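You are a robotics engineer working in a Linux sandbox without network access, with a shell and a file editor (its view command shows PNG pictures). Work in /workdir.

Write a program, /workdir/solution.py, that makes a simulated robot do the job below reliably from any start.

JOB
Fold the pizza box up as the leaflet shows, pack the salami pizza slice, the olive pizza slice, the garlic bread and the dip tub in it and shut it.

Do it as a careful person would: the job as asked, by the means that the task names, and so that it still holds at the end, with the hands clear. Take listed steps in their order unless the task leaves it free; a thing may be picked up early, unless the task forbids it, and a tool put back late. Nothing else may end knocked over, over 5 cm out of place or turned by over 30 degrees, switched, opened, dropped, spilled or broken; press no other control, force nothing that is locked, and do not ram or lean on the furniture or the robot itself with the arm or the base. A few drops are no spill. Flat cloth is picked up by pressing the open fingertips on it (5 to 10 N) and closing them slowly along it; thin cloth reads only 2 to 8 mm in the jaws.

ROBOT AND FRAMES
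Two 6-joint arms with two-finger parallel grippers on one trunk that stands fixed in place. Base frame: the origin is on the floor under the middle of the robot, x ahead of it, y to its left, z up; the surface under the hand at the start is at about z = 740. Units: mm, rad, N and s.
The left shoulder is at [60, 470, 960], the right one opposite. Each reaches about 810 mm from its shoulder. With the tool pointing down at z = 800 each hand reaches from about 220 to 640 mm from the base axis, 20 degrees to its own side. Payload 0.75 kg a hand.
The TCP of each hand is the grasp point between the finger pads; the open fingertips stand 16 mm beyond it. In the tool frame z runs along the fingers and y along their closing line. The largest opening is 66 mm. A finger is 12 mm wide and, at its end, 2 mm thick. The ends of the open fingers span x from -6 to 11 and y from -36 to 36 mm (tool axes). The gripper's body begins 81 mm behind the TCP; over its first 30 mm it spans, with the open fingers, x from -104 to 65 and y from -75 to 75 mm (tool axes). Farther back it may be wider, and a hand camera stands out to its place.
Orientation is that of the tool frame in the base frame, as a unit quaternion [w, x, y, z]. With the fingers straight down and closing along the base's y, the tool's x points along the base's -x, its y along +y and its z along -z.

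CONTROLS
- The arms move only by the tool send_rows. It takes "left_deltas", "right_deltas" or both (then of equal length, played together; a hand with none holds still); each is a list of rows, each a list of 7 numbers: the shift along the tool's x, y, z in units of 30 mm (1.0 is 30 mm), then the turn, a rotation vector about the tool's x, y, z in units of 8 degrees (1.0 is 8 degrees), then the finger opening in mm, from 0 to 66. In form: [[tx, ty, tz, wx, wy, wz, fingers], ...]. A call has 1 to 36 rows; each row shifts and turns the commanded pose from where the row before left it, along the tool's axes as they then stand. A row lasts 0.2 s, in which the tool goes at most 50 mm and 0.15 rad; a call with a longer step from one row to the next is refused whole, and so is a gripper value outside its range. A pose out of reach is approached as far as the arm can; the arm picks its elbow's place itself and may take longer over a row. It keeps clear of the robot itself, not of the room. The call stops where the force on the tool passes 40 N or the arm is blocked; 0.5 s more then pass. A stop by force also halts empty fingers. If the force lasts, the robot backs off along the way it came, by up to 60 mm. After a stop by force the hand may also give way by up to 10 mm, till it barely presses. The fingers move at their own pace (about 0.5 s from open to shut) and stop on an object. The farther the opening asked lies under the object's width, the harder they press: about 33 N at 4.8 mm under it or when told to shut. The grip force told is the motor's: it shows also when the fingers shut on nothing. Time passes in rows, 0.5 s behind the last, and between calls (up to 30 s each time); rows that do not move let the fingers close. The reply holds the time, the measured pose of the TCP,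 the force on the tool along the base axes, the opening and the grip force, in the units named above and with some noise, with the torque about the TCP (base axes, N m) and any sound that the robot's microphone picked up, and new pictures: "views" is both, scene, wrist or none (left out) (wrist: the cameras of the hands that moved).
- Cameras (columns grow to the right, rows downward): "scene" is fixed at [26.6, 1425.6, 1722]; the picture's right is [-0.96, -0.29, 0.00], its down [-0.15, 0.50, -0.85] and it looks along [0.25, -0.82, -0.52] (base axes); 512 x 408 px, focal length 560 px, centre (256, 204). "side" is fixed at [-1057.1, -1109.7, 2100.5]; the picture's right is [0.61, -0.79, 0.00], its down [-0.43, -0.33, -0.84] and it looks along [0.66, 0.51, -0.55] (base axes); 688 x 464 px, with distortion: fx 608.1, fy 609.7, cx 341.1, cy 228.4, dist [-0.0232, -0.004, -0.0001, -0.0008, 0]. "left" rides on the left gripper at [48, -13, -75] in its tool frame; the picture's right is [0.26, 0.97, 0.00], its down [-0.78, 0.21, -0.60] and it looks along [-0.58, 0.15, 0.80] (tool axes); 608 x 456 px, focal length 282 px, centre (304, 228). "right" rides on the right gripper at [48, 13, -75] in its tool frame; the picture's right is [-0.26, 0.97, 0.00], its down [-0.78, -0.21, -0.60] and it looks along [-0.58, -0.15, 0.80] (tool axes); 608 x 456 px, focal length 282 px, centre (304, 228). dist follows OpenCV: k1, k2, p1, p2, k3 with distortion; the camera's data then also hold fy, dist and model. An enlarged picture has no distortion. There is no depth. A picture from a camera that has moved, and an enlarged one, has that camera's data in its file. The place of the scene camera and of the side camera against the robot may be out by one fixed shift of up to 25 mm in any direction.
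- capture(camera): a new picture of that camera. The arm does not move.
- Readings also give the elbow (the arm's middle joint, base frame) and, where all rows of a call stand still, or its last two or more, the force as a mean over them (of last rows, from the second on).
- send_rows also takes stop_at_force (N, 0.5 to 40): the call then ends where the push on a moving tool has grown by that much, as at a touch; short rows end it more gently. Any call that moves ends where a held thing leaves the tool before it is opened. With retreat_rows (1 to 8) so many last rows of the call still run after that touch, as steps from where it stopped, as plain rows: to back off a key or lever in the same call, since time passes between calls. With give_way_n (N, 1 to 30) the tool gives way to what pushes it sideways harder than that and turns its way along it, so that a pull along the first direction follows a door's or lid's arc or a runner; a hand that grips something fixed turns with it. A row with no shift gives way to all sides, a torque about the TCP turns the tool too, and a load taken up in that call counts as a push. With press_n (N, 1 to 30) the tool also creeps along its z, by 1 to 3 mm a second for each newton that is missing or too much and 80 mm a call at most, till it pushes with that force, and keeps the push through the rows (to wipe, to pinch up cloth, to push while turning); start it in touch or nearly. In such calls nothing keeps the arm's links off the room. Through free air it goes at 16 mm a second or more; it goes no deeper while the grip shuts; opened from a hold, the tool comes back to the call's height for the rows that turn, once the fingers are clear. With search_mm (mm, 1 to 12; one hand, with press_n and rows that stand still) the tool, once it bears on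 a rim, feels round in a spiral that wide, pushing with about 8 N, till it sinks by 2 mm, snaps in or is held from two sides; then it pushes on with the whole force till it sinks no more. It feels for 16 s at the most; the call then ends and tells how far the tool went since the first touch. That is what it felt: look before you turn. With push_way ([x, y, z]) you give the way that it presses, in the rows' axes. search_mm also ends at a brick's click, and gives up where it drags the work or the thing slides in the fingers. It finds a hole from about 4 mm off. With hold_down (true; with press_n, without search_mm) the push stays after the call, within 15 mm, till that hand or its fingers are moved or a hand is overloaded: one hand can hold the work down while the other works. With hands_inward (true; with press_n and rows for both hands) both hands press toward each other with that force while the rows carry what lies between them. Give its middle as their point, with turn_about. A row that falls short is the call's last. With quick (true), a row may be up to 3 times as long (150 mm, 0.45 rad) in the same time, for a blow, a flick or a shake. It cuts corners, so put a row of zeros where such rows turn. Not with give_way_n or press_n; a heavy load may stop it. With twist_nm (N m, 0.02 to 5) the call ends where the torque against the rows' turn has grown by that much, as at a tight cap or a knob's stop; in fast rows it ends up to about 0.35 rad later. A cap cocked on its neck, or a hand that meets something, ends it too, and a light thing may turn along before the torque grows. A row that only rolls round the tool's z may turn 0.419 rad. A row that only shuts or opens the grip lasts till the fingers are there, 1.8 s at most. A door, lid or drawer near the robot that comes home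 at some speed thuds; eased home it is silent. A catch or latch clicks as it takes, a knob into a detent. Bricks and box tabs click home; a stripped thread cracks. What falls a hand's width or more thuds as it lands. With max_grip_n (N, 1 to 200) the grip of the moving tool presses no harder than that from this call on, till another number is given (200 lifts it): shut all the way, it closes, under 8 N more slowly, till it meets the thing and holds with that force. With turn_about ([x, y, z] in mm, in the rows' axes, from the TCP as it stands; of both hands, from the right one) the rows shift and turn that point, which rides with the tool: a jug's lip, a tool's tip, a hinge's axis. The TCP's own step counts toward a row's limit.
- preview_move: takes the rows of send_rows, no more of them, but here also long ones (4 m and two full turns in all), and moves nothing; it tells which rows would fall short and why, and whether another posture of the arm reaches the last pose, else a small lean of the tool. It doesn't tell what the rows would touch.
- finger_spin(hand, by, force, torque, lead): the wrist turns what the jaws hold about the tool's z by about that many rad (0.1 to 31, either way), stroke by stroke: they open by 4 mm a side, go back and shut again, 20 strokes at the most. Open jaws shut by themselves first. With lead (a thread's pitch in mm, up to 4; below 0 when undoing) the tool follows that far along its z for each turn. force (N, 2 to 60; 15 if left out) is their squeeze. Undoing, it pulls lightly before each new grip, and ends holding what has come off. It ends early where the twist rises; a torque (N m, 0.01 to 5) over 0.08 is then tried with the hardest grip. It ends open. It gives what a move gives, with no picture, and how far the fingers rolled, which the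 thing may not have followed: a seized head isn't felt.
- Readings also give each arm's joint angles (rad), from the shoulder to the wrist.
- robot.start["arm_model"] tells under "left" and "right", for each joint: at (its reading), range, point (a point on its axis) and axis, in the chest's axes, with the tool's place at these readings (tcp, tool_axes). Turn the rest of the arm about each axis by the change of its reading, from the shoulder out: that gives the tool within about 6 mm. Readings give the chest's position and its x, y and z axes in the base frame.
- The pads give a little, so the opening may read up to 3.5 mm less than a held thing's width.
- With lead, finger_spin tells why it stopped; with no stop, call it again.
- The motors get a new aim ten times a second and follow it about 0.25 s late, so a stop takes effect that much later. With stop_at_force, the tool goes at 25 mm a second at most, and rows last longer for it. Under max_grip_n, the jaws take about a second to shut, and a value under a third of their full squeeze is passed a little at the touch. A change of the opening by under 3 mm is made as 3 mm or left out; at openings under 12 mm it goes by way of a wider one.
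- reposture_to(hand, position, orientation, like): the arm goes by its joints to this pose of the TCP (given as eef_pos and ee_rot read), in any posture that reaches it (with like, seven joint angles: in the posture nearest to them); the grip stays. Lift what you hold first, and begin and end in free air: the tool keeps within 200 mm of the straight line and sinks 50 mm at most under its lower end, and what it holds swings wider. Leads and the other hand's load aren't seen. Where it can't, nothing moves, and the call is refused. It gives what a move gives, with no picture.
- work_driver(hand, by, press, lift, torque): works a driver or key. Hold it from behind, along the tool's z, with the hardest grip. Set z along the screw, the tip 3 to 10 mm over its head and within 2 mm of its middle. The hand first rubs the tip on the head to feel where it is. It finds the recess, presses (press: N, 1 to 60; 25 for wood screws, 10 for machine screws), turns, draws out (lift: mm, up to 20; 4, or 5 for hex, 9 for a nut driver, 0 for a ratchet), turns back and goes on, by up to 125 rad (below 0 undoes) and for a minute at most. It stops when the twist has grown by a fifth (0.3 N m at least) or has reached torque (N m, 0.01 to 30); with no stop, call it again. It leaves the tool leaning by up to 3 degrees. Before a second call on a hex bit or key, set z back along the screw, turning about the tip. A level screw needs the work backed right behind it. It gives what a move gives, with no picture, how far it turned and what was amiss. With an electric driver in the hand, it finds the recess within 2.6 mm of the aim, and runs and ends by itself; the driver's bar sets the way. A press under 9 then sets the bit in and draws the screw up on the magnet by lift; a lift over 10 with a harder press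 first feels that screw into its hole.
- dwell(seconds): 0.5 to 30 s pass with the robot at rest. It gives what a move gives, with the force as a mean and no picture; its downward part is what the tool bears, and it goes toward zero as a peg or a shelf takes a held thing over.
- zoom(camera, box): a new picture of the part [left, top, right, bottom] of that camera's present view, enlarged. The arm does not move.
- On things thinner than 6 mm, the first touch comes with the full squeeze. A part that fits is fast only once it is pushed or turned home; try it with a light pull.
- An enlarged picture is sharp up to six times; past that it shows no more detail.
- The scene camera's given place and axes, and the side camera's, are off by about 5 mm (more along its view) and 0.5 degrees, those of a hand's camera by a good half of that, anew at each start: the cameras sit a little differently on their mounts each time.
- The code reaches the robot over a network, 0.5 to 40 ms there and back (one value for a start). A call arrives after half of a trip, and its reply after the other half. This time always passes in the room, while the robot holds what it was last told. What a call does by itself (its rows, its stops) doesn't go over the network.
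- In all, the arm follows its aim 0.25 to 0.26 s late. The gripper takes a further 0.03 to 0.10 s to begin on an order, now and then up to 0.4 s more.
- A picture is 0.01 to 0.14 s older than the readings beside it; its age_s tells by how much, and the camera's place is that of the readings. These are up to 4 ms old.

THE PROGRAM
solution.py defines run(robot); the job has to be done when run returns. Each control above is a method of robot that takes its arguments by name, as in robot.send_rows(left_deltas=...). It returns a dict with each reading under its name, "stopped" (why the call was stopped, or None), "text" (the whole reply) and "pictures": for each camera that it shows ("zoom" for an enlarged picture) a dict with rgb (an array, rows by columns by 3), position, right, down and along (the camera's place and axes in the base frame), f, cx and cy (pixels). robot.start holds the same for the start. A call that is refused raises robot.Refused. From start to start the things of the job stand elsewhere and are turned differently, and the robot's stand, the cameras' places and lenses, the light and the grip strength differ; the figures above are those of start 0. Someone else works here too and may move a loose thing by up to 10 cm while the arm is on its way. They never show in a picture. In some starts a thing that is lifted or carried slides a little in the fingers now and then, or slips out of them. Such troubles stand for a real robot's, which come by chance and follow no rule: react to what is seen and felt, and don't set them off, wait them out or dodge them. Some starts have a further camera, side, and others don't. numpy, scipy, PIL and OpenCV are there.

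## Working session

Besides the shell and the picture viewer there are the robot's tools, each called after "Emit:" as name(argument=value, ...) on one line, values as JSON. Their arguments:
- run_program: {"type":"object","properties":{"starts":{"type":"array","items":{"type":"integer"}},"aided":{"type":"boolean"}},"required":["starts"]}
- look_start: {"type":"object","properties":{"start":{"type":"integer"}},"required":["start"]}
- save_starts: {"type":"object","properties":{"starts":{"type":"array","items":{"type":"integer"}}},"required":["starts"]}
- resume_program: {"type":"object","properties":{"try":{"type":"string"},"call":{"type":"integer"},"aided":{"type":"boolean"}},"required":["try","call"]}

Start 0 reads:
t: 0.0
left_eef_pos: [347.3, 318.7, 970.3]
left_ee_rot: [-0.004, 0.001, 1.0, 0.003]
left_contact_force: [-0.7, 0.1, -0.8]
left_torque: [-0.04, -0.02, 0.02]
left_finger_gap: 66.1
left_grip_force: 0.0
left_joint angles: [0.485, -0.061, 0.0, 1.946, -0.002, 1.265, 0.483]
left_elbow: [97.1, 451.0, 1263.0]
right_eef_pos: [289.6, -10.5, 1043.5]
right_ee_rot: [-0.004, -0.001, 1.0, -0.007]
right_contact_force: [0.0, 0.5, 0.9]
right_torque: [0.02, 0.01, -0.01]
right_finger_gap: 66.1
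right_grip_force: 0.1
right_joint angles: [1.107, 0.641, 0.0, 0.667, 0.0, 1.85, 1.105]
right_elbow: [161.0, -267.1, 1165.1]
chest position: [0.0, -0.0, 959.9]
chest axes: [[1.0, 0.0, 0.0], [0.0, 1.0, 0.0], [0.0, 0.0, 1.0]]
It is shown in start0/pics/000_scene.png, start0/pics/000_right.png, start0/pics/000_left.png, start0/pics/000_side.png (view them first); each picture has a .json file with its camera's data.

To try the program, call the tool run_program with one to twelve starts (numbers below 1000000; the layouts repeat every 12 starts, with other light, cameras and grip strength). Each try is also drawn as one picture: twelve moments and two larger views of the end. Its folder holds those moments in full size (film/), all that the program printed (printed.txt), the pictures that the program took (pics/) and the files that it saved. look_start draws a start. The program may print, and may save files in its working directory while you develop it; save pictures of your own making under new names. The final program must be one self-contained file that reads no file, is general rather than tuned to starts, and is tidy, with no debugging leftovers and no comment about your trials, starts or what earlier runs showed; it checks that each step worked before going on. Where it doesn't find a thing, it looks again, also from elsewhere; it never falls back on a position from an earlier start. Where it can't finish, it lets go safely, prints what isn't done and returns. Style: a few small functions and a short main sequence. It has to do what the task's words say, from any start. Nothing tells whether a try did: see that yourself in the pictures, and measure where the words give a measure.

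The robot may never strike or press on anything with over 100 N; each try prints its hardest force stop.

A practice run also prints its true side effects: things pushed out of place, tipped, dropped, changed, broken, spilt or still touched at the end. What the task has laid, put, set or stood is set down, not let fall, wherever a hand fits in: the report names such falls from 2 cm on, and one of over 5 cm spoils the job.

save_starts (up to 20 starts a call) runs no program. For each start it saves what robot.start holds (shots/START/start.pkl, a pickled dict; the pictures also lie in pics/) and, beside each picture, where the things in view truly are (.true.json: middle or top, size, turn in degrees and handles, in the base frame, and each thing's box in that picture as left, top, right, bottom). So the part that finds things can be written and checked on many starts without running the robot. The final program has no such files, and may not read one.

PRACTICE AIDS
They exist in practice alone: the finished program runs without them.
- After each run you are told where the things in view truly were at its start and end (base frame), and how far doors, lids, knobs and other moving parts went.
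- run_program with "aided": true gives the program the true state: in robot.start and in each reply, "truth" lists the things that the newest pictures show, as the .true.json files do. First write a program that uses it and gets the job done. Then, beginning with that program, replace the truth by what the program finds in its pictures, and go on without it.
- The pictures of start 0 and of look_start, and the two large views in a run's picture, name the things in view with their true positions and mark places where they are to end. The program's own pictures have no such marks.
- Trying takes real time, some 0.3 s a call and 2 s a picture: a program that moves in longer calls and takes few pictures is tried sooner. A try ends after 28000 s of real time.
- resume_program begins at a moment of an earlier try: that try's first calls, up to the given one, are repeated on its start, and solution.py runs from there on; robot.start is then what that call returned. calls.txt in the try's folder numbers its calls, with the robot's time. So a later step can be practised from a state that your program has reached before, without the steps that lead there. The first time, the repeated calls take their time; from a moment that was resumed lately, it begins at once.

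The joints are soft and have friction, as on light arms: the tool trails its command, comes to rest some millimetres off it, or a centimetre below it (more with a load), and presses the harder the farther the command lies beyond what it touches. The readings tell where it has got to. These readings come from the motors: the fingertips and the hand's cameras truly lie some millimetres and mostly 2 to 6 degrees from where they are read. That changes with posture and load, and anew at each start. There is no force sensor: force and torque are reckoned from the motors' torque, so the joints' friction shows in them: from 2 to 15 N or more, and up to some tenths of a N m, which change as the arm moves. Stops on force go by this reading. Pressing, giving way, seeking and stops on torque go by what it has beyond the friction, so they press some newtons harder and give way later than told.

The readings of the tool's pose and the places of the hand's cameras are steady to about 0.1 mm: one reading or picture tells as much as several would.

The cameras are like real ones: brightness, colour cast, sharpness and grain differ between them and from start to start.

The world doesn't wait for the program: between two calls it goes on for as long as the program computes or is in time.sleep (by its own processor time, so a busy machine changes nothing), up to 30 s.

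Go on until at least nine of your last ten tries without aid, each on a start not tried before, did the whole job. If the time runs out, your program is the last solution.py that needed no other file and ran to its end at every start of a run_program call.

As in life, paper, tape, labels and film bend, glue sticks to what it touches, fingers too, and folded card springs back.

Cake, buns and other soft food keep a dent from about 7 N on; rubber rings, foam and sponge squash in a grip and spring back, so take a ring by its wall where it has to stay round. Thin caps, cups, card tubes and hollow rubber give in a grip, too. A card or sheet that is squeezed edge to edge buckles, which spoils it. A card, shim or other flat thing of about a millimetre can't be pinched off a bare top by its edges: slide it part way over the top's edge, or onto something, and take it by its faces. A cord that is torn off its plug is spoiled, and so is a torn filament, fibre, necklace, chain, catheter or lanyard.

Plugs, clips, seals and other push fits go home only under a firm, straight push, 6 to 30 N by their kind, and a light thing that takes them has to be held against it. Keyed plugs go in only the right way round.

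```bash
cd /workdir; ls -laR . | head -50; nproc; free -g; python3 -V
```

```text
.:
total 16
drwxr-xr-x  4 agent agent 4096 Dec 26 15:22 .
drwxr-xr-x 22 root  root  4096 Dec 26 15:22 ..
drwxr-xr-x  2 agent agent 4096 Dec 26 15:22 pics
drwxr-xr-x  3 agent agent 4096 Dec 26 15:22 start0

./pics:
total 8
drwxr-xr-x 2 agent agent 4096 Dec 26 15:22 .
drwxr-xr-x 4 agent agent 4096 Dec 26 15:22 ..

./start0:
total 12
drwxr-xr-x 3 agent agent 4096 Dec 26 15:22 .
drwxr-xr-x 4 agent agent 4096 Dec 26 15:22 ..
drwxr-xr-x 2 agent agent 4096 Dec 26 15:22 pics

./start0/pics:
total 1588
drwxr-xr-x 2 agent agent   4096 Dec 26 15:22 .
drwxr-xr-x 3 agent agent   4096 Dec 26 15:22 ..
-rw-r--r-- 1 agent agent    195 Jan  1  1970 000_left.json
-rw-r--r-- 1 agent agent 408223 Jan  1  1970 000_left.png
-rw-r--r-- 1 agent agent    195 Jan  1  1970 000_right.json
-rw-r--r-- 1 agent agent 390898 Jan  1  1970 000_right.png
-rw-r--r-- 1 agent agent    196 Jan  1  1970 000_scene.json
-rw-r--r-- 1 agent agent 332591 Jan  1  1970 000_scene.png
-rw-r--r-- 1 agent agent    279 Jan  1  1970 000_side.json
-rw-r--r-- 1 agent agent 460605 Jan  1  1970 000_side.png
2
               total        used        free      shared  buff/cache   available
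Mem:               3           0           3           0           0           3
Swap:              0           0           0
Python 3.13.15
```

View /workdir/start0/pics/000_scene.png

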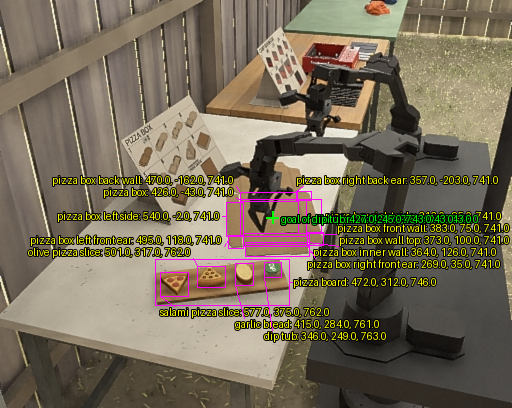

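View /workdir/start0/pics/000_right.png

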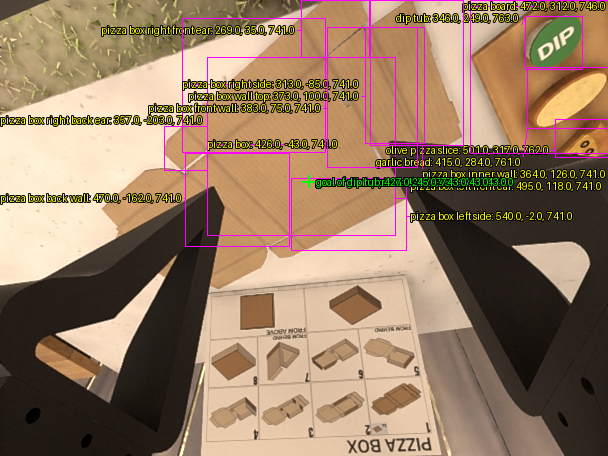

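View /workdir/start0/pics/000_left.png

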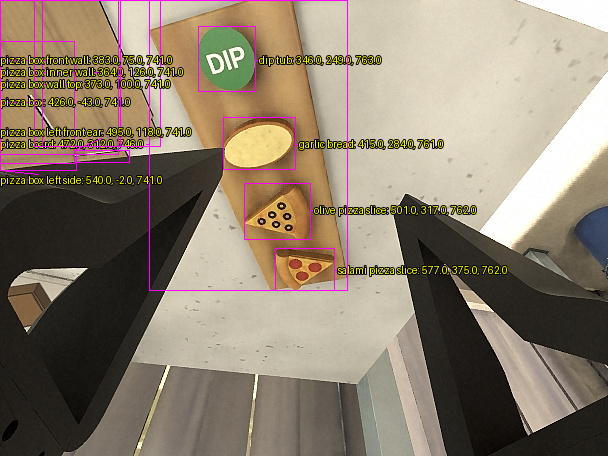

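View /workdir/start0/pics/000_side.png

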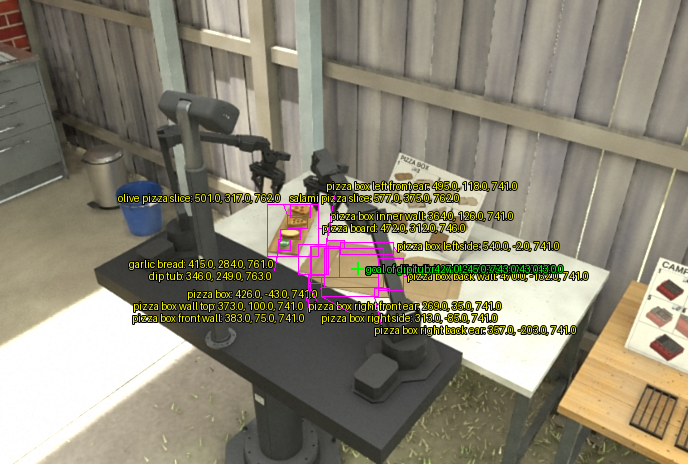

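Emit:
save_starts(starts=[0,1,2,3,4,5,6,7,8,9,10,11])

```text
shots/0: start.pkl, pics/000_scene.true.json, pics/000_right.true.json, pics/000_left.true.json, pics/000_side.true.json
shots/1: start.pkl, pics/000_scene.true.json, pics/000_right.true.json, pics/000_left.true.json, pics/000_side.true.json
shots/2: start.pkl, pics/000_scene.true.json, pics/000_right.true.json, pics/000_left.true.json, pics/000_side.true.json
shots/3: start.pkl, pics/000_scene.true.json, pics/000_right.true.json, pics/000_left.true.json, pics/000_side.true.json
shots/4: start.pkl, pics/000_scene.true.json, pics/000_right.true.json, pics/000_left.true.json, pics/000_side.true.json
shots/5: start.pkl, pics/000_scene.true.json, pics/000_right.true.json, pics/000_left.true.json, pics/000_side.true.json
shots/6: start.pkl, pics/000_scene.true.json, pics/000_right.true.json, pics/000_left.true.json, pics/000_side.true.json
shots/7: start.pkl, pics/000_scene.true.json, pics/000_right.true.json, pics/000_left.true.json, pics/000_side.true.json
shots/8: start.pkl, pics/000_scene.true.json, pics/000_right.true.json, pics/000_left.true.json, pics/000_side.true.json
shots/9: start.pkl, pics/000_scene.true.json, pics/000_right.true.json, pics/000_left.true.json, pics/000_side.true.json
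shots/10: start.pkl, pics/000_scene.true.json, pics/000_right.true.json, pics/000_left.true.json, pics/000_side.true.json
shots/11: start.pkl, pics/000_scene.true.json, pics/000_right.true.json, pics/000_left.true.json, pics/000_side.true.json
```

```bash
cd /workdir; ls -R . | head -120; cat start0/pics/*.json
```

```text
.:
pics
shots
start0

./pics:

./shots:
0
1
10
11
2
3
4
5
6
7
8
9

./shots/0:
pics
start.pkl

./shots/0/pics:
000_left.json
000_left.png
000_left.true.json
000_right.json
000_right.png
000_right.true.json
000_scene.json
000_scene.png
000_scene.true.json
000_side.json
000_side.png
000_side.true.json

./shots/1:
pics
start.pkl

./shots/1/pics:
000_left.json
000_left.png
000_left.true.json
000_right.json
000_right.png
000_right.true.json
000_scene.json
000_scene.png
000_scene.true.json
000_side.json
000_side.png
000_side.true.json

./shots/10:
pics
start.pkl

./shots/10/pics:
000_left.json
000_left.png
000_left.true.json
000_right.json
000_right.png
000_right.true.json
000_scene.json
000_scene.png
000_scene.true.json
000_side.json
000_side.png
000_side.true.json

./shots/11:
pics
start.pkl

./shots/11/pics:
000_left.json
000_left.png
000_left.true.json
000_right.json
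000_right.png
000_right.true.json
000_scene.json
000_scene.png
000_scene.true.json
000_side.json
000_side.png
000_side.true.json

./shots/2:
pics
start.pkl

./shots/2/pics:
000_left.json
000_left.png
000_left.true.json
000_right.json
000_right.png
000_right.true.json
000_scene.json
000_scene.png
000_scene.true.json
000_side.json
000_side.png
000_side.true.json

./shots/3:
pics
start.pkl

./shots/3/pics:
000_left.json
000_left.png
000_left.true.json
000_right.json
{"position": [299.7, 304.7, 1045.8], "right": [-0.2545, 0.9671, 0.0071], "down": [0.7808, 0.201, 0.5915], "along": [0.5706, 0.1561, -0.8063], "f": 282.2, "cx": 304.0, "cy": 228.0, "age_s": 0.048}{"position": [241.9, 4.0, 1117.7], "right": [0.2543, 0.967, -0.0145], "down": [0.7807, -0.1964, 0.5934], "along": [0.5709, -0.1622, -0.8048], "f": 282.2, "cx": 304.0, "cy": 228.0, "age_s": 0.016}{"position": [26.6, 1425.6, 1722.0], "right": [-0.9573, -0.2892, 0.0], "down": [-0.1502, 0.4973, -0.8545], "along": [0.2471, -0.818, -0.5195], "f": 560.5, "cx": 256.0, "cy": 204.0, "age_s": 0.029}{"position": [-1057.1, -1109.7, 2100.5], "right": [0.6123, -0.7906, 0.0], "down": [-0.4312, -0.3339, -0.8382], "along": [0.6627, 0.5133, -0.5454], "f": 608.1, "cx": 341.1, "cy": 228.4, "fy": 609.7, "dist": [-0.0232, -0.004, -0.0001, -0.0008, 0], "model": "radial", "age_s": 0.02}
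```

```bash
cd /workdir; cat shots/0/pics/000_scene.true.json; echo; python3 -c "
import pickle
d=pickle.load(open('shots/0/start.pkl','rb'))
for k,v in d.items():
    if k=='pictures':
        for c,p in v.items(): print(c,{a:(b if a!='rgb' else b.shape) for a,b in p.items()})
    else: print(k,':',v)
"
```

```text
{"time_s": 0.0, "things": [{"name": "pizza box", "centre": [426.0, -43.0, 741.0], "size": [193.0, 203.0, 3.0], "yaw": -160.0, "tilt": 0, "foot_top_z": [740.0, 743.0], "box": [240, 199, 306, 236]}, {"name": "salami pizza slice", "centre": [577.0, 375.0, 762.0], "size": [77.0, 82.0, 20.0], "yaw": -150.0, "tilt": 0, "foot_top_z": [752.0, 772.0], "box": [160, 272, 188, 296]}, {"name": "pizza box inside", "top": [427.0, -45.0, 743.0], "size": [166.0, 166.0], "yaw": -160.0}, {"name": "olive pizza slice", "centre": [501.0, 317.0, 762.0], "size": [77.0, 82.0, 20.0], "yaw": 25.0, "tilt": 0, "foot_top_z": [752.0, 772.0], "box": [197, 266, 225, 287]}, {"name": "garlic bread", "centre": [415.0, 284.0, 761.0], "size": [78.0, 46.0, 18.0], "yaw": 123.0, "tilt": 0, "foot_top_z": [752.0, 770.0], "box": [235, 263, 253, 285]}, {"name": "dip tub", "centre": [346.0, 249.0, 763.0], "size": [46.0, 46.0, 22.0], "yaw": 117.0, "tilt": 0, "foot_top_z": [752.0, 773.0], "box": [264, 262, 281, 277]}, {"name": "pizza board", "centre": [472.0, 312.0, 746.0], "size": [125.0, 350.0, 12.0], "yaw": 117.0, "tilt": 0, "foot_top_z": [740.0, 752.0], "box": [155, 259, 289, 305]}, {"name": "pizza box inner wall", "centre": [364.0, 126.0, 741.0], "handles": [[359.0, 140.0, 741.0]], "moves": "turns", "axis": [0.94, 0.35, 0.0], "pivot": [372.0, 103.0, 741.0], "now": 0.0, "shut_open": [90.0, 0.0], "box": [245, 244, 309, 256]}, {"name": "pizza box right front ear", "centre": [269.0, 35.0, 741.0], "handles":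 [[265.0, 57.0, 741.0]], "moves": "turns", "axis": [0.94, 0.35, 0.0], "pivot": [279.0, 7.0, 741.0], "now": -0.0, "shut_open": [90.0, 0.0], "box": [307, 232, 323, 245]}, {"name": "pizza box right side", "centre": [313.0, -85.0, 741.0], "moves": "turns", "axis": [-0.35, 0.94, 0.0], "pivot": [336.0, -77.0, 741.0], "now": 0.0, "shut_open": [90.0, 0.0], "box": [298, 199, 321, 233]}, {"name": "pizza box wall top", "centre": [373.0, 100.0, 741.0], "moves": "turns", "axis": [0.94, 0.35, 0.0], "pivot": [375.0, 97.0, 741.0], "now": 0.0, "shut_open": [90.0, 0.0], "box": [245, 242, 307, 246]}, {"name": "pizza box front wall", "centre": [383.0, 75.0, 741.0], "moves": "turns", "axis": [0.94, 0.35, 0.0], "pivot": [391.0, 52.0, 741.0], "now": -0.0, "shut_open": [90.0, 0.0], "box": [243, 233, 309, 246]}, {"name": "pizza box left front ear", "centre": [495.0, 118.0, 741.0], "handles": [[478.0, 136.0, 741.0]], "moves": "turns", "axis": [0.94, 0.35, 0.0], "pivot": [506.0, 91.0, 741.0], "now": -0.0, "shut_open": [90.0, 0.0], "box": [228, 235, 243, 248]}, {"name": "pizza box right back ear", "centre": [357.0, -203.0, 741.0], "handles": [[368.0, -220.0, 741.0]], "moves": "turns", "axis": [-0.94, -0.35, 0.0], "pivot": [346.0, -177.0, 741.0], "now": 0.0, "shut_open": [90.0, 0.0], "box": [296, 191, 311, 200]}, {"name": "pizza box back wall", "centre": [470.0, -162.0, 741.0], "moves": "turns", "axis": [-0.94, -0.35, 0.0], "pivot": [461.0, -139.0, 741.0], "now": -0.0, "shut_open": [90.0, 0.0], "box": [240, 192, 297, 201]}, {"name": "pizza box left side", "centre": [540.0, -2.0, 741.0], "moves": "turns", "axis": [0.35, -0.94, 0.0], "pivot": [517.0, -10.0, 741.0], "now": 0.0, "shut_open": [90.0, 0.0], "box": [226, 202, 243, 236]}]}
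stopped : None
text : t: 0.0
left_eef_pos: [347.3, 318.7, 970.3]
left_ee_rot: [-0.004, 0.001, 1.0, 0.003]
left_contact_force: [-0.7, 0.1, -0.8]
left_torque: [-0.04, -0.02, 0.02]
left_finger_gap: 66.1
left_grip_force: 0.0
left_joint angles: [0.485, -0.061, 0.0, 1.946, -0.002, 1.265, 0.483]
left_elbow: [97.1, 451.0, 1263.0]
right_eef_pos: [289.6, -10.5, 1043.5]
right_ee_rot: [-0.004, -0.001, 1.0, -0.007]
right_contact_force: [0.0, 0.5, 0.9]
right_torque: [0.02, 0.01, -0.01]
right_finger_gap: 66.1
right_grip_force: 0.1
right_joint angles: [1.107, 0.641, 0.0, 0.667, 0.0, 1.85, 1.105]
right_elbow: [161.0, -267.1, 1165.1]
chest position: [0.0, -0.0, 959.9]
chest axes: [[1.0, 0.0, 0.0], [0.0, 1.0, 0.0], [0.0, 0.0, 1.0]]
t : 0.0
left_eef_pos : [347.3, 318.7, 970.3]
left_ee_rot : [-0.004, 0.001, 1.0, 0.003]
left_contact_force : [-0.7, 0.1, -0.8]
left_torque : [-0.04, -0.02, 0.02]
left_finger_gap : 66.1
left_grip_force : 0.0
left_joint angles : [0.485, -0.061, 0.0, 1.946, -0.002, 1.265, 0.483]
left_elbow : [97.1, 451.0, 1263.0]
right_eef_pos : [289.6, -10.5, 1043.5]
right_ee_rot : [-0.004, -0.001, 1.0, -0.007]
right_contact_force : [0.0, 0.5, 0.9]
right_torque : [0.02, 0.01, -0.01]
right_finger_gap : 66.1
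right_grip_force : 0.1
right_joint angles : [1.107, 0.641, 0.0, 0.667, 0.0, 1.85, 1.105]
right_elbow : [161.0, -267.1, 1165.1]
chest position : [0.0, -0.0, 959.9]
chest axes : [[1.0, 0.0, 0.0], [0.0, 1.0, 0.0], [0.0, 0.0, 1.0]]
scene {'position': array([  26.6, 1425.6, 1722. ]), 'right': array([-0.9573, -0.2892,  0.    ]), 'down': array([-0.1502,  0.4973, -0.8545]), 'along': array([ 0.2471, -0.818 , -0.5195]), 'f': 560.5, 'cx': 256.0, 'cy': 204.0, 'age_s': 0.029, 'rgb': (408, 512, 3)}
right {'position': array([ 241.9,    4. , 1117.7]), 'right': array([ 0.2543,  0.967 , -0.0145]), 'down': array([ 0.7807, -0.1964,  0.5934]), 'along': array([ 0.5709, -0.1622, -0.8048]), 'f': 282.2, 'cx': 304.0, 'cy': 228.0, 'age_s': 0.016, 'rgb': (456, 608, 3)}
left {'position': array([ 299.7,  304.7, 1045.8]), 'right': array([-0.2545,  0.9671,  0.0071]), 'down': array([0.7808, 0.201 , 0.5915]), 'along': array([ 0.5706,  0.1561, -0.8063]), 'f': 282.2, 'cx': 304.0, 'cy': 228.0, 'age_s': 0.048, 'rgb': (456, 608, 3)}
side {'position': array([-1057.1, -1109.7,  2100.5]), 'right': array([ 0.6123, -0.7906,  0.    ]), 'down': array([-0.4312, -0.3339, -0.8382]), 'along': array([ 0.6627,  0.5133, -0.5454]), 'f': 608.1, 'cx': 341.1, 'cy': 228.4, 'fy': 609.7, 'dist': array([-0.0232, -0.004 , -0.0001, -0.0008,  0.    ]), 'model': 'radial', 'age_s': 0.02, 'rgb': (464, 688, 3)}
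arm_model : {'left': {'at': [0.48573, -0.06039, 0.0, 1.94657, -0.00105, 1.26449, 0.48346], 'range': [[-3.05433, 3.05433], [-1.81514, 1.22173], [0.0, 0.0], [0.03491, 3.10669], [-3.05433, 3.05433], [-1.8326, 2.19911], [-3.05433, 3.05433]], 'point': [[60.0, 470.0, -48.0], [60.0, 470.0, 0.0], [60.0, 470.0, 0.0], [96.6, 450.7, 303.0], [264.7, 362.0, 241.0], [348.8, 317.6, 210.0], [348.0, 318.1, 105.3]], 'axis': [[0.0, 0.0, -1.0], [0.4668, 0.8844, 0.0], [0.0, 0.0, 0.0], [0.4668, 0.8844, 0.0], [-0.8408, 0.4438, 0.3101], [0.467, 0.8842, 0.0009], [0.0076, -0.0051, 1.0]], 'slides': [False, False, False, False, False, False, False], 'tcp': [347.3, 318.6, 10.3], 'tool_axes': [[-1.0, 0.0016, 0.0068], [0.0017, 1.0, 0.0051], [-0.0068, 0.0051, -1.0]]}, 'right': {'at': [1.10724, 0.64019, 0.0, 0.66741, 0.00087, 1.84953, 1.10479], 'range': [[-3.05433, 3.05433], [-1.81514, 1.22173], [0.0, 0.0], [0.03491, 3.10669], [-3.05433, 3.05433], [-1.8326, 2.19911], [-3.05433, 3.05433]], 'point': [[60.0, -470.0, -48.1], [60.0, -470.0, 0.0], [60.0, -470.0, 0.0], [161.5, -267.0, 205.0], [247.8, -94.3, 257.1], [291.0, -7.9, 283.1], [290.2, -9.3, 178.4]], 'axis': [[0.0, 0.0, 1.0], [-0.8945, 0.4472, 0.0], [0.0, 0.0, 0.0], [-0.8945, 0.4472, 0.0], [0.4318, 0.8636, 0.2603], [-0.8946, 0.447, 0.0008], [-0.0076, -0.0134, -0.9999]], 'slides': [False, False, False, False, False, False, False], 'tcp': [289.6, -10.6, 83.4], 'tool_axes': [[-1.0, -0.0018, 0.0068], [-0.0019, 0.9999, -0.0133], [-0.0068, -0.0134, -0.9999]]}}
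```

```bash
cd /workdir; mkdir -p tmp; python3 -c "
import cv2,numpy as np
ims=[cv2.imread(f'shots/{i}/pics/000_scene.png') for i in range(12)]
print([i.shape for i in ims])
ims=[cv2.resize(i,(512,408)) for i in ims]
cv2.imwrite('tmp/a.png',np.vstack([np.hstack(ims[r*4:r*4+4]) for r in range(3)]))
ims=[cv2.resize(cv2.imread(f'shots/{i}/pics/000_right.png'),(512,384)) for i in range(12)]
cv2.imwrite('tmp/b.png',np.vstack([np.hstack(ims[r*4:r*4+4]) for r in range(3)]))
"
```

```text
[(408, 512, 3), (408, 512, 3), (408, 512, 3), (408, 512, 3), (408, 512, 3), (408, 512, 3), (408, 512, 3), (408, 512, 3), (408, 512, 3), (408, 512, 3), (408, 512, 3), (408, 512, 3)]
```

View /workdir/tmp/a.png

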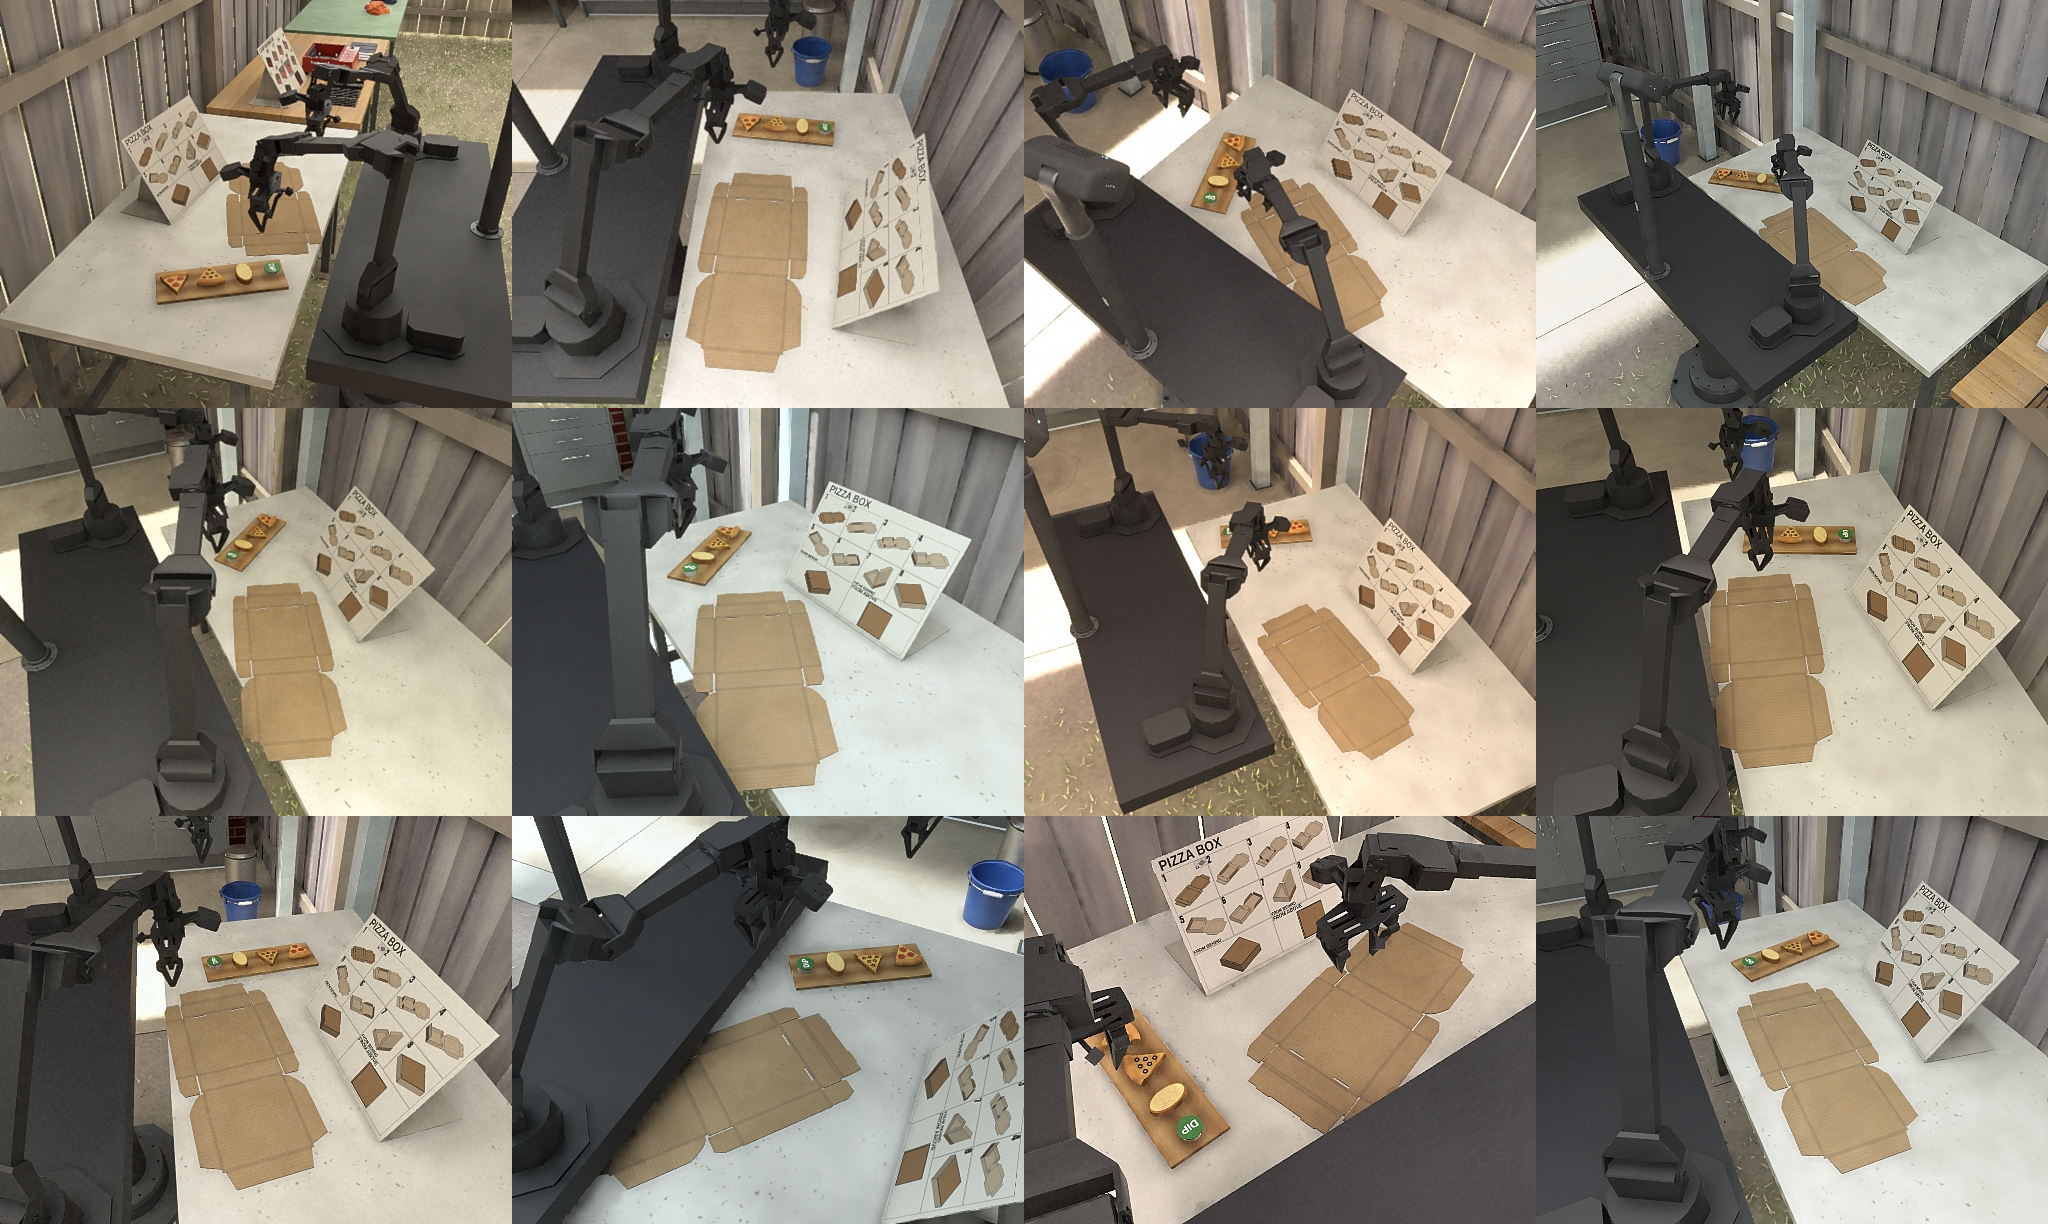

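View /workdir/tmp/b.png

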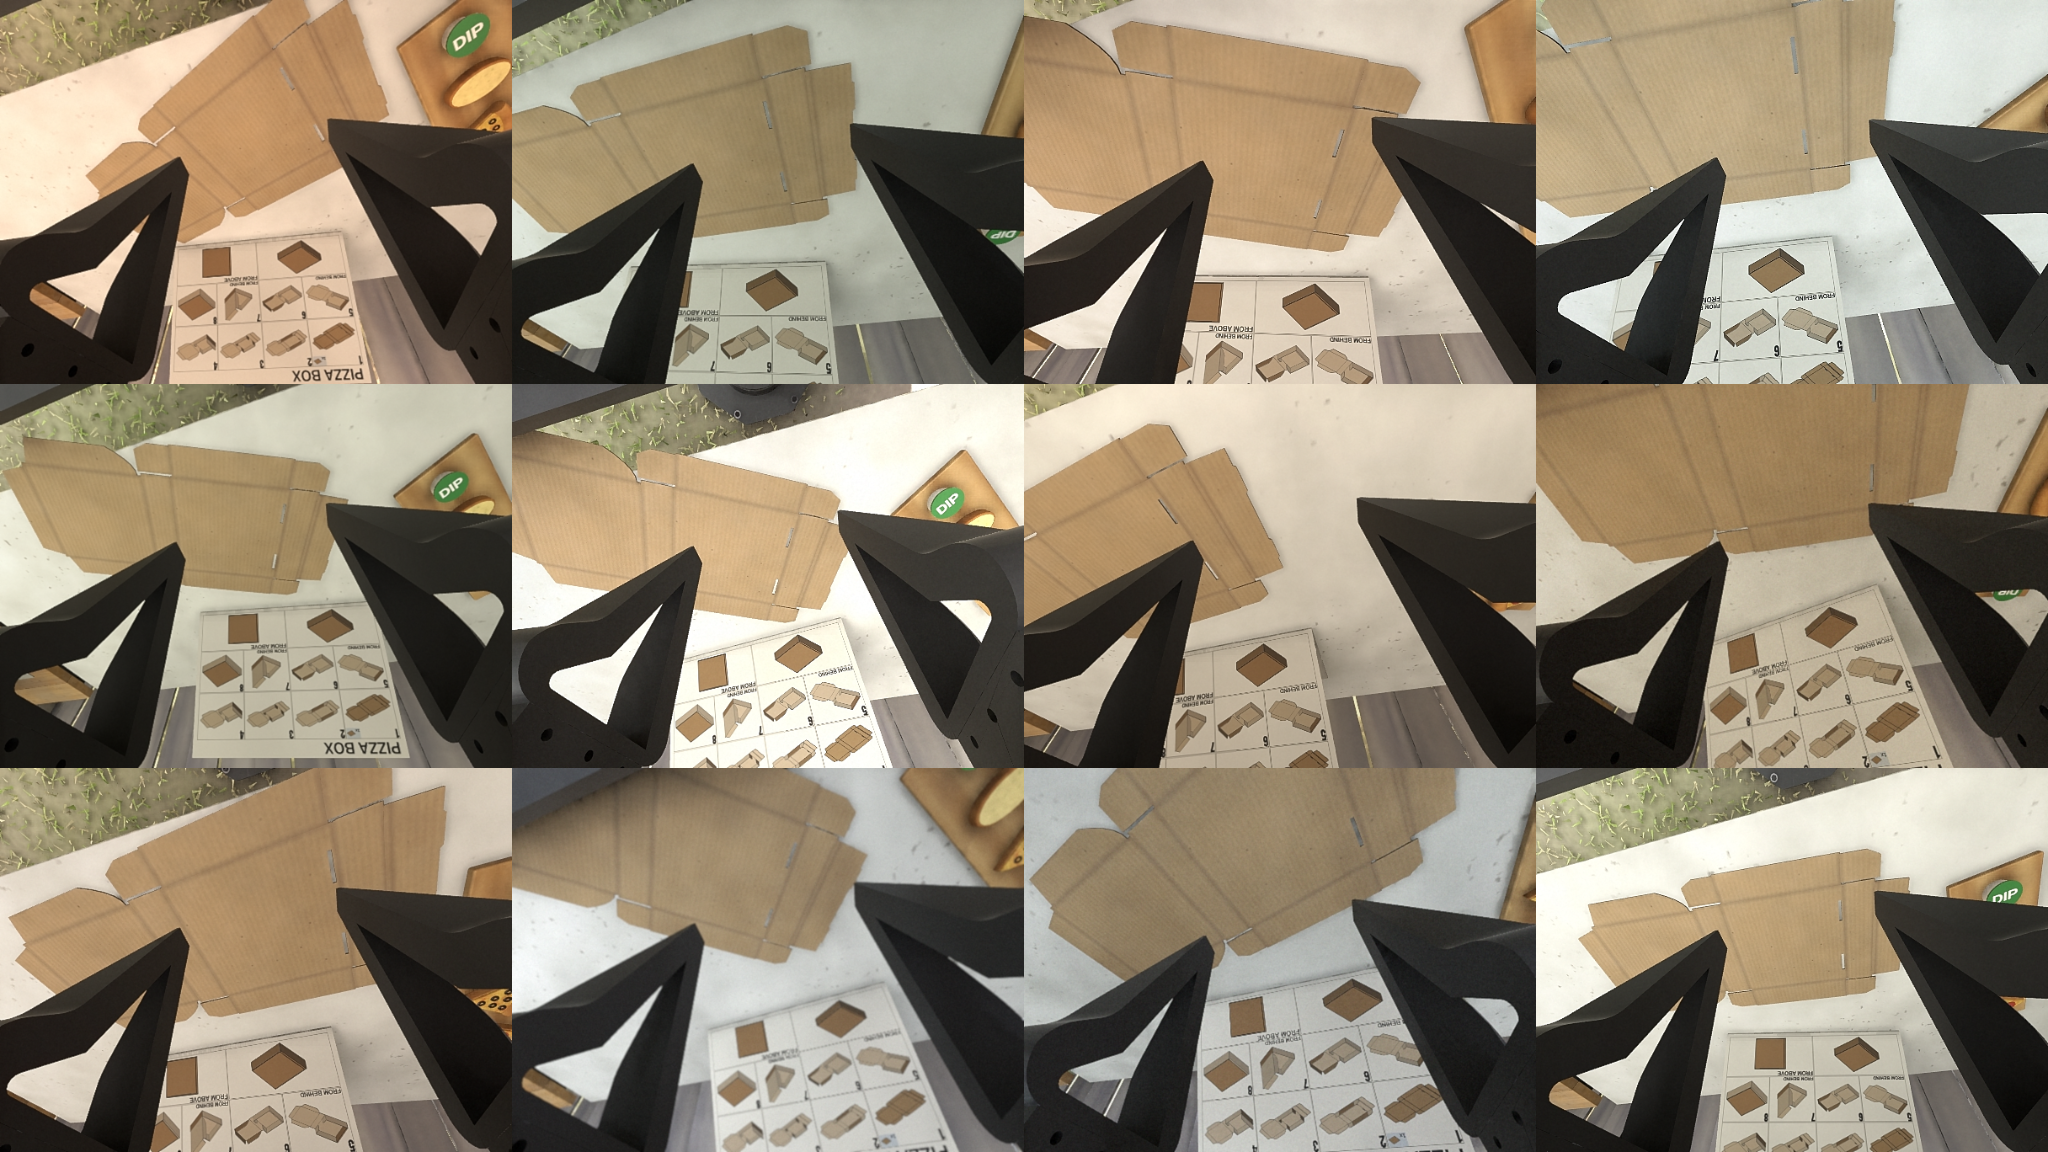

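```bash
cd /workdir; python3 -c "
import json,pickle
for i in range(12):
    T={}
    for c in ['scene','left','right','side']:
        for t in json.load(open(f'shots/{i}/pics/000_{c}.true.json'))['things']: T[t['name']]=t
    d=pickle.load(open(f'shots/{i}/start.pkl','rb'))
    print(i,d['left_eef_pos'],d['right_eef_pos'],d['chest position'],list(d['pictures']),d['scene']['position'])
    for n in ['pizza box','pizza board','salami pizza slice','olive pizza slice','garlic bread','dip tub']:
        t=T.get(n)
        if t: print('    ',n,t['centre'],t['size'],t['yaw'])
    if i==0: print(list(T))
    else: print([n for n in T if n.startswith('pizza box lid') or not n.startswith('pizza b')])
"
```

```text
Traceback (most recent call last):
  File "<string>", line 8, in <module>
    print(i,d['left_eef_pos'],d['right_eef_pos'],d['chest position'],list(d['pictures']),d['scene']['position'])
                                                                                         ~^^^^^^^^^
KeyError: 'scene'
```

```bash
cd /workdir; python3 -c "
import json,pickle
for i in range(12):
    T={}
    for c in ['scene','left','right','side']:
        for t in json.load(open(f'shots/{i}/pics/000_{c}.true.json'))['things']: T[t['name']]=t
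    d=pickle.load(open(f'shots/{i}/start.pkl','rb'))
    print(i,d['left_eef_pos'],d['right_eef_pos'],d['chest position'],list(d['pictures']),d['pictures']['scene']['position'], d['arm_model']['left']['point'][1], d['arm_model']['right']['point'][1])
    for n in ['pizza box','pizza board','salami pizza slice','olive pizza slice','garlic bread','dip tub']:
        t=T.get(n)
        if t: print('    ',n,t['centre'],t['size'],t['yaw'])
    if i==0: print(list(T))
    else: print([n for n in T if n.startswith('pizza box lid') or not n.startswith('pizza b')])
"; python3 -c "
import pickle
d=pickle.load(open('/workdir/shots/0/start.pkl','rb'));print(d.keys())"
```

```text
0 [347.3, 318.7, 970.3] [289.6, -10.5, 1043.5] [0.0, -0.0, 959.9] ['scene', 'right', 'left', 'side'] [  26.6 1425.6 1722. ] [60.0, 470.0, 0.0] [60.0, -470.0, 0.0]
     pizza box [426.0, -43.0, 741.0] [193.0, 203.0, 3.0] -160.0
     pizza board [472.0, 312.0, 746.0] [125.0, 350.0, 12.0] 117.0
     salami pizza slice [577.0, 375.0, 762.0] [77.0, 82.0, 20.0] -150.0
     olive pizza slice [501.0, 317.0, 762.0] [77.0, 82.0, 20.0] 25.0
     garlic bread [415.0, 284.0, 761.0] [78.0, 46.0, 18.0] 123.0
     dip tub [346.0, 249.0, 763.0] [46.0, 46.0, 22.0] 117.0
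['pizza box', 'salami pizza slice', 'pizza box inside', 'olive pizza slice', 'garlic bread', 'dip tub', 'pizza board', 'pizza box inner wall', 'pizza box right front ear', 'pizza box right side', 'pizza box wall top', 'pizza box front wall', 'pizza box left front ear', 'pizza box right back ear', 'pizza box back wall', 'pizza box left side']
1 [427.6, 300.8, 1001.2] [289.6, -10.4, 980.9] [0.1, -0.1, 960.0] ['scene', 'right', 'left', 'side'] [ 412.8 -748.3 1596.5] [60.0, 470.0, 0.0] [60.0, -470.0, 0.0]
     pizza box [384.0, -146.0, 741.0] [193.0, 203.0, 3.0] 176.0
     pizza board [467.0, 273.0, 746.0] [125.0, 350.0, 12.0] -98.0
     salami pizza slice [345.0, 281.0, 762.0] [77.0, 82.0, 20.0] -5.0
     olive pizza slice [440.0, 286.0, 762.0] [77.0, 82.0, 20.0] 170.0
     garlic bread [530.0, 265.0, 761.0] [78.0, 46.0, 18.0] -92.0
     dip tub [607.0, 254.0, 763.0] [46.0, 46.0, 22.0] -98.0
['salami pizza slice', 'olive pizza slice', 'garlic bread', 'dip tub']
2 [335.9, 363.6, 1076.1] [288.8, 11.7, 944.3] [0.1, 0.1, 959.9] ['scene', 'right', 'left', 'side'] [-417.6 -641.1 2283.5] [60.0, 470.0, 0.0] [60.0, -470.0, 0.0]
     pizza box [397.0, -72.0, 741.0] [193.0, 203.0, 3.0] 158.0
     salami pizza slice [540.0, 340.0, 762.0] [77.0, 82.0, 20.0] -154.0
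     olive pizza slice [461.0, 286.0, 762.0] [77.0, 82.0, 20.0] 21.0
     garlic bread [373.0, 259.0, 761.0] [78.0, 46.0, 18.0] 119.0
     dip tub [301.0, 228.0, 763.0] [46.0, 46.0, 22.0] 113.0
['salami pizza slice', 'olive pizza slice', 'garlic bread', 'dip tub']
3 [416.3, 431.7, 1034.7] [350.5, -45.3, 973.5] [0.1, -0.0, 960.1] ['scene', 'right', 'left', 'side'] [ -777.6 -1393.5  2217.1] [60.0, 470.0, 0.0] [60.0, -470.0, 0.0]
     pizza box [381.0, -133.0, 741.0] [193.0, 203.0, 3.0] 175.0
     pizza board [443.0, 342.0, 746.0] [125.0, 350.0, 12.0] -144.0
     salami pizza slice [364.0, 436.0, 762.0] [77.0, 82.0, 20.0] -51.0
     olive pizza slice [434.0, 370.0, 762.0] [77.0, 82.0, 20.0] 124.0
     garlic bread [480.0, 291.0, 761.0] [78.0, 46.0, 18.0] -138.0
     dip tub [526.0, 228.0, 763.0] [46.0, 46.0, 22.0] -144.0
['salami pizza slice', 'olive pizza slice', 'garlic bread', 'dip tub']
4 [397.4, 315.6, 1027.1] [287.0, -43.3, 1074.4] [0.1, -0.0, 960.0] ['scene', 'right', 'left', 'side'] [  80.1 -685.7 1580.3] [60.0, 470.0, 0.0] [60.0, -470.0, 0.0]
     pizza box [435.0, -149.0, 741.0] [193.0, 203.0, 3.0] 158.0
     pizza board [554.0, 290.0, 746.0] [125.0, 350.0, 12.0] 122.0
     salami pizza slice [653.0, 363.0, 762.0] [77.0, 82.0, 20.0] -145.0
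     olive pizza slice [583.0, 298.0, 762.0] [77.0, 82.0, 20.0] 30.0
     garlic bread [500.0, 257.0, 761.0] [78.0, 46.0, 18.0] 128.0
     dip tub [434.0, 215.0, 763.0] [46.0, 46.0, 22.0] 122.0
['salami pizza slice', 'olive pizza slice', 'garlic bread', 'dip tub']
5 [370.3, 277.8, 1069.0] [288.6, -29.1, 1036.6] [0.0, -0.0, 959.8] ['scene', 'right', 'left', 'side'] [  34.9 -787.6 1421.9] [60.0, 470.0, 0.0] [60.0, -470.0, 0.0]
     pizza box [416.0, -127.0, 741.0] [193.0, 203.0, 3.0] 154.0
     pizza board [511.0, 306.0, 746.0] [125.0, 350.0, 12.0] 128.0
     salami pizza slice [603.0, 388.0, 762.0] [77.0, 82.0, 20.0] -139.0
     olive pizza slice [539.0, 317.0, 762.0] [77.0, 82.0, 20.0] 36.0
     garlic bread [461.0, 268.0, 761.0] [78.0, 46.0, 18.0] 134.0
     dip tub [399.0, 220.0, 763.0] [46.0, 46.0, 22.0] 128.0
['salami pizza slice', 'olive pizza slice', 'garlic bread', 'dip tub']
6 [336.6, 248.5, 1066.9] [344.8, -79.0, 975.8] [-0.1, 0.1, 959.9] ['scene', 'right', 'left', 'side'] [  -98.8 -1275.9  2183.6] [60.0, 470.0, 0.0] [60.0, -470.0, 0.0]
     pizza box [447.0, -327.0, 741.0] [193.0, 203.0, 3.0] -173.0
     pizza board [523.0, 278.0, 746.0] [125.0, 350.0, 12.0] 73.0
     salami pizza slice [643.0, 251.0, 762.0] [77.0, 82.0, 20.0] 166.0
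     olive pizza slice [548.0, 261.0, 762.0] [77.0, 82.0, 20.0] -19.0
     garlic bread [463.0, 297.0, 761.0] [78.0, 46.0, 18.0] 79.0
     dip tub [388.0, 320.0, 763.0] [46.0, 46.0, 22.0] 73.0
['salami pizza slice', 'olive pizza slice', 'garlic bread', 'dip tub']
7 [362.8, 342.2, 972.1] [345.8, -76.1, 1015.7] [0.0, 0.1, 960.0] ['scene', 'right', 'left', 'side'] [ 210.7 -926.1 1801.4] [60.0, 470.0, 0.0] [60.0, -470.0, 0.0]
     pizza box [350.0, -73.0, 741.0] [193.0, 203.0, 3.0] 171.0
     pizza board [538.0, 249.0, 746.0] [125.0, 350.0, 12.0] -106.0
     salami pizza slice [418.0, 274.0, 762.0] [77.0, 82.0, 20.0] -13.0
     olive pizza slice [513.0, 265.0, 762.0] [77.0, 82.0, 20.0] 162.0
     garlic bread [598.0, 231.0, 761.0] [78.0, 46.0, 18.0] -100.0
     dip tub [673.0, 209.0, 763.0] [46.0, 46.0, 22.0] -106.0
['salami pizza slice', 'olive pizza slice', 'garlic bread', 'dip tub']
8 [404.4, 381.7, 1052.0] [289.0, 2.1, 944.4] [0.2, 0.1, 959.9] ['scene', 'right', 'left', 'side'] [ 312.2 -716.7 1460.2] [60.0, 470.0, 0.0] [60.0, -470.0, 0.0]
     pizza box [399.0, -27.0, 741.0] [193.0, 203.0, 3.0] -175.0
     salami pizza slice [669.0, 290.0, 762.0] [77.0, 82.0, 20.0] -174.0
     olive pizza slice [577.0, 267.0, 762.0] [77.0, 82.0, 20.0] 1.0
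     garlic bread [485.0, 272.0, 761.0] [78.0, 46.0, 18.0] 99.0
     dip tub [407.0, 268.0, 763.0] [46.0, 46.0, 22.0] 93.0
['salami pizza slice', 'olive pizza slice', 'garlic bread', 'dip tub']
9 [450.8, 393.5, 1054.4] [289.5, -18.5, 1044.2] [0.0, -0.1, 959.9] ['scene', 'right', 'left', 'side'] [ 631.4 -649.3 1617.5] [60.0, 470.0, 0.0] [60.0, -470.0, 0.0]
     pizza box [313.0, -106.0, 741.0] [193.0, 203.0, 3.0] 143.0
     pizza board [390.0, 307.0, 746.0] [125.0, 350.0, 12.0] 125.0
     salami pizza slice [485.0, 385.0, 762.0] [77.0, 82.0, 20.0] -142.0
     olive pizza slice [419.0, 316.0, 762.0] [77.0, 82.0, 20.0] 33.0
     garlic bread [339.0, 271.0, 761.0] [78.0, 46.0, 18.0] 131.0
     dip tub [275.0, 226.0, 763.0] [46.0, 46.0, 22.0] 125.0
['salami pizza slice', 'olive pizza slice', 'garlic bread', 'dip tub']
10 [351.8, 405.1, 1034.2] [351.0, -45.9, 997.3] [-0.1, -0.0, 959.9] ['scene', 'right', 'left', 'side'] [ -98.1  386.7 1615.2] [60.0, 470.0, 0.0] [60.0, -470.0, 0.0]
     pizza box [358.0, -57.0, 741.0] [193.0, 203.0, 3.0] -162.0
     salami pizza slice [601.0, 338.0, 762.0] [77.0, 82.0, 20.0] -172.0
     olive pizza slice [509.0, 312.0, 762.0] [77.0, 82.0, 20.0] 3.0
     garlic bread [417.0, 313.0, 761.0] [78.0, 46.0, 18.0] 101.0
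     dip tub [339.0, 307.0, 763.0] [46.0, 46.0, 22.0] 95.0
['salami pizza slice', 'olive pizza slice', 'garlic bread', 'dip tub']
11 [425.0, 338.5, 989.1] [285.8, -49.3, 1041.3] [0.1, 0.0, 960.0] ['scene', 'right', 'left', 'side'] [ 131.5 -770.4 1454.8] [60.0, 470.0, 0.0] [60.0, -470.0, 0.0]
     pizza box [463.0, -104.0, 741.0] [193.0, 203.0, 3.0] 176.0
     pizza board [569.0, 257.0, 746.0] [125.0, 350.0, 12.0] 102.0
     salami pizza slice [687.0, 292.0, 762.0] [77.0, 82.0, 20.0] -165.0
     olive pizza slice [599.0, 254.0, 762.0] [77.0, 82.0, 20.0] 10.0
     garlic bread [508.0, 243.0, 761.0] [78.0, 46.0, 18.0] 108.0
     dip tub [431.0, 227.0, 763.0] [46.0, 46.0, 22.0] 102.0
['salami pizza slice', 'olive pizza slice', 'garlic bread', 'dip tub']
dict_keys(['stopped', 'text', 't', 'left_eef_pos', 'left_ee_rot', 'left_contact_force', 'left_torque', 'left_finger_gap', 'left_grip_force', 'left_joint angles', 'left_elbow', 'right_eef_pos', 'right_ee_rot', 'right_contact_force', 'right_torque', 'right_finger_gap', 'right_grip_force', 'right_joint angles', 'right_elbow', 'chest position', 'chest axes', 'pictures', 'arm_model'])
```

```bash
cd /workdir; cat > solution.py <<'EOF'
import numpy as np, cv2, os, sys
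def run(robot):
    print(os.getcwd(), sys.version, [a for a in dir(robot) if not a.startswith('_')])
    print(robot.start.keys())
    print(robot.start.get('truth'))
    r=robot.zoom(camera='right', box=[200,270,460,456])
    print(r['text']); print({k:v for k,v in r['pictures']['zoom'].items() if k!='rgb'}, r['pictures']['zoom']['rgb'].shape)
    for b in ([200,330,330,430],[320,330,450,430],[200,370,330,456],[320,370,450,456],[200,275,420,350]):
        r=robot.zoom(camera='right', box=b)
    r=robot.zoom(camera='scene', box=[200,40,360,200])
    r=robot.zoom(camera='side', box=[200,120,460,300])
EOF
```

```text
(no output)
```

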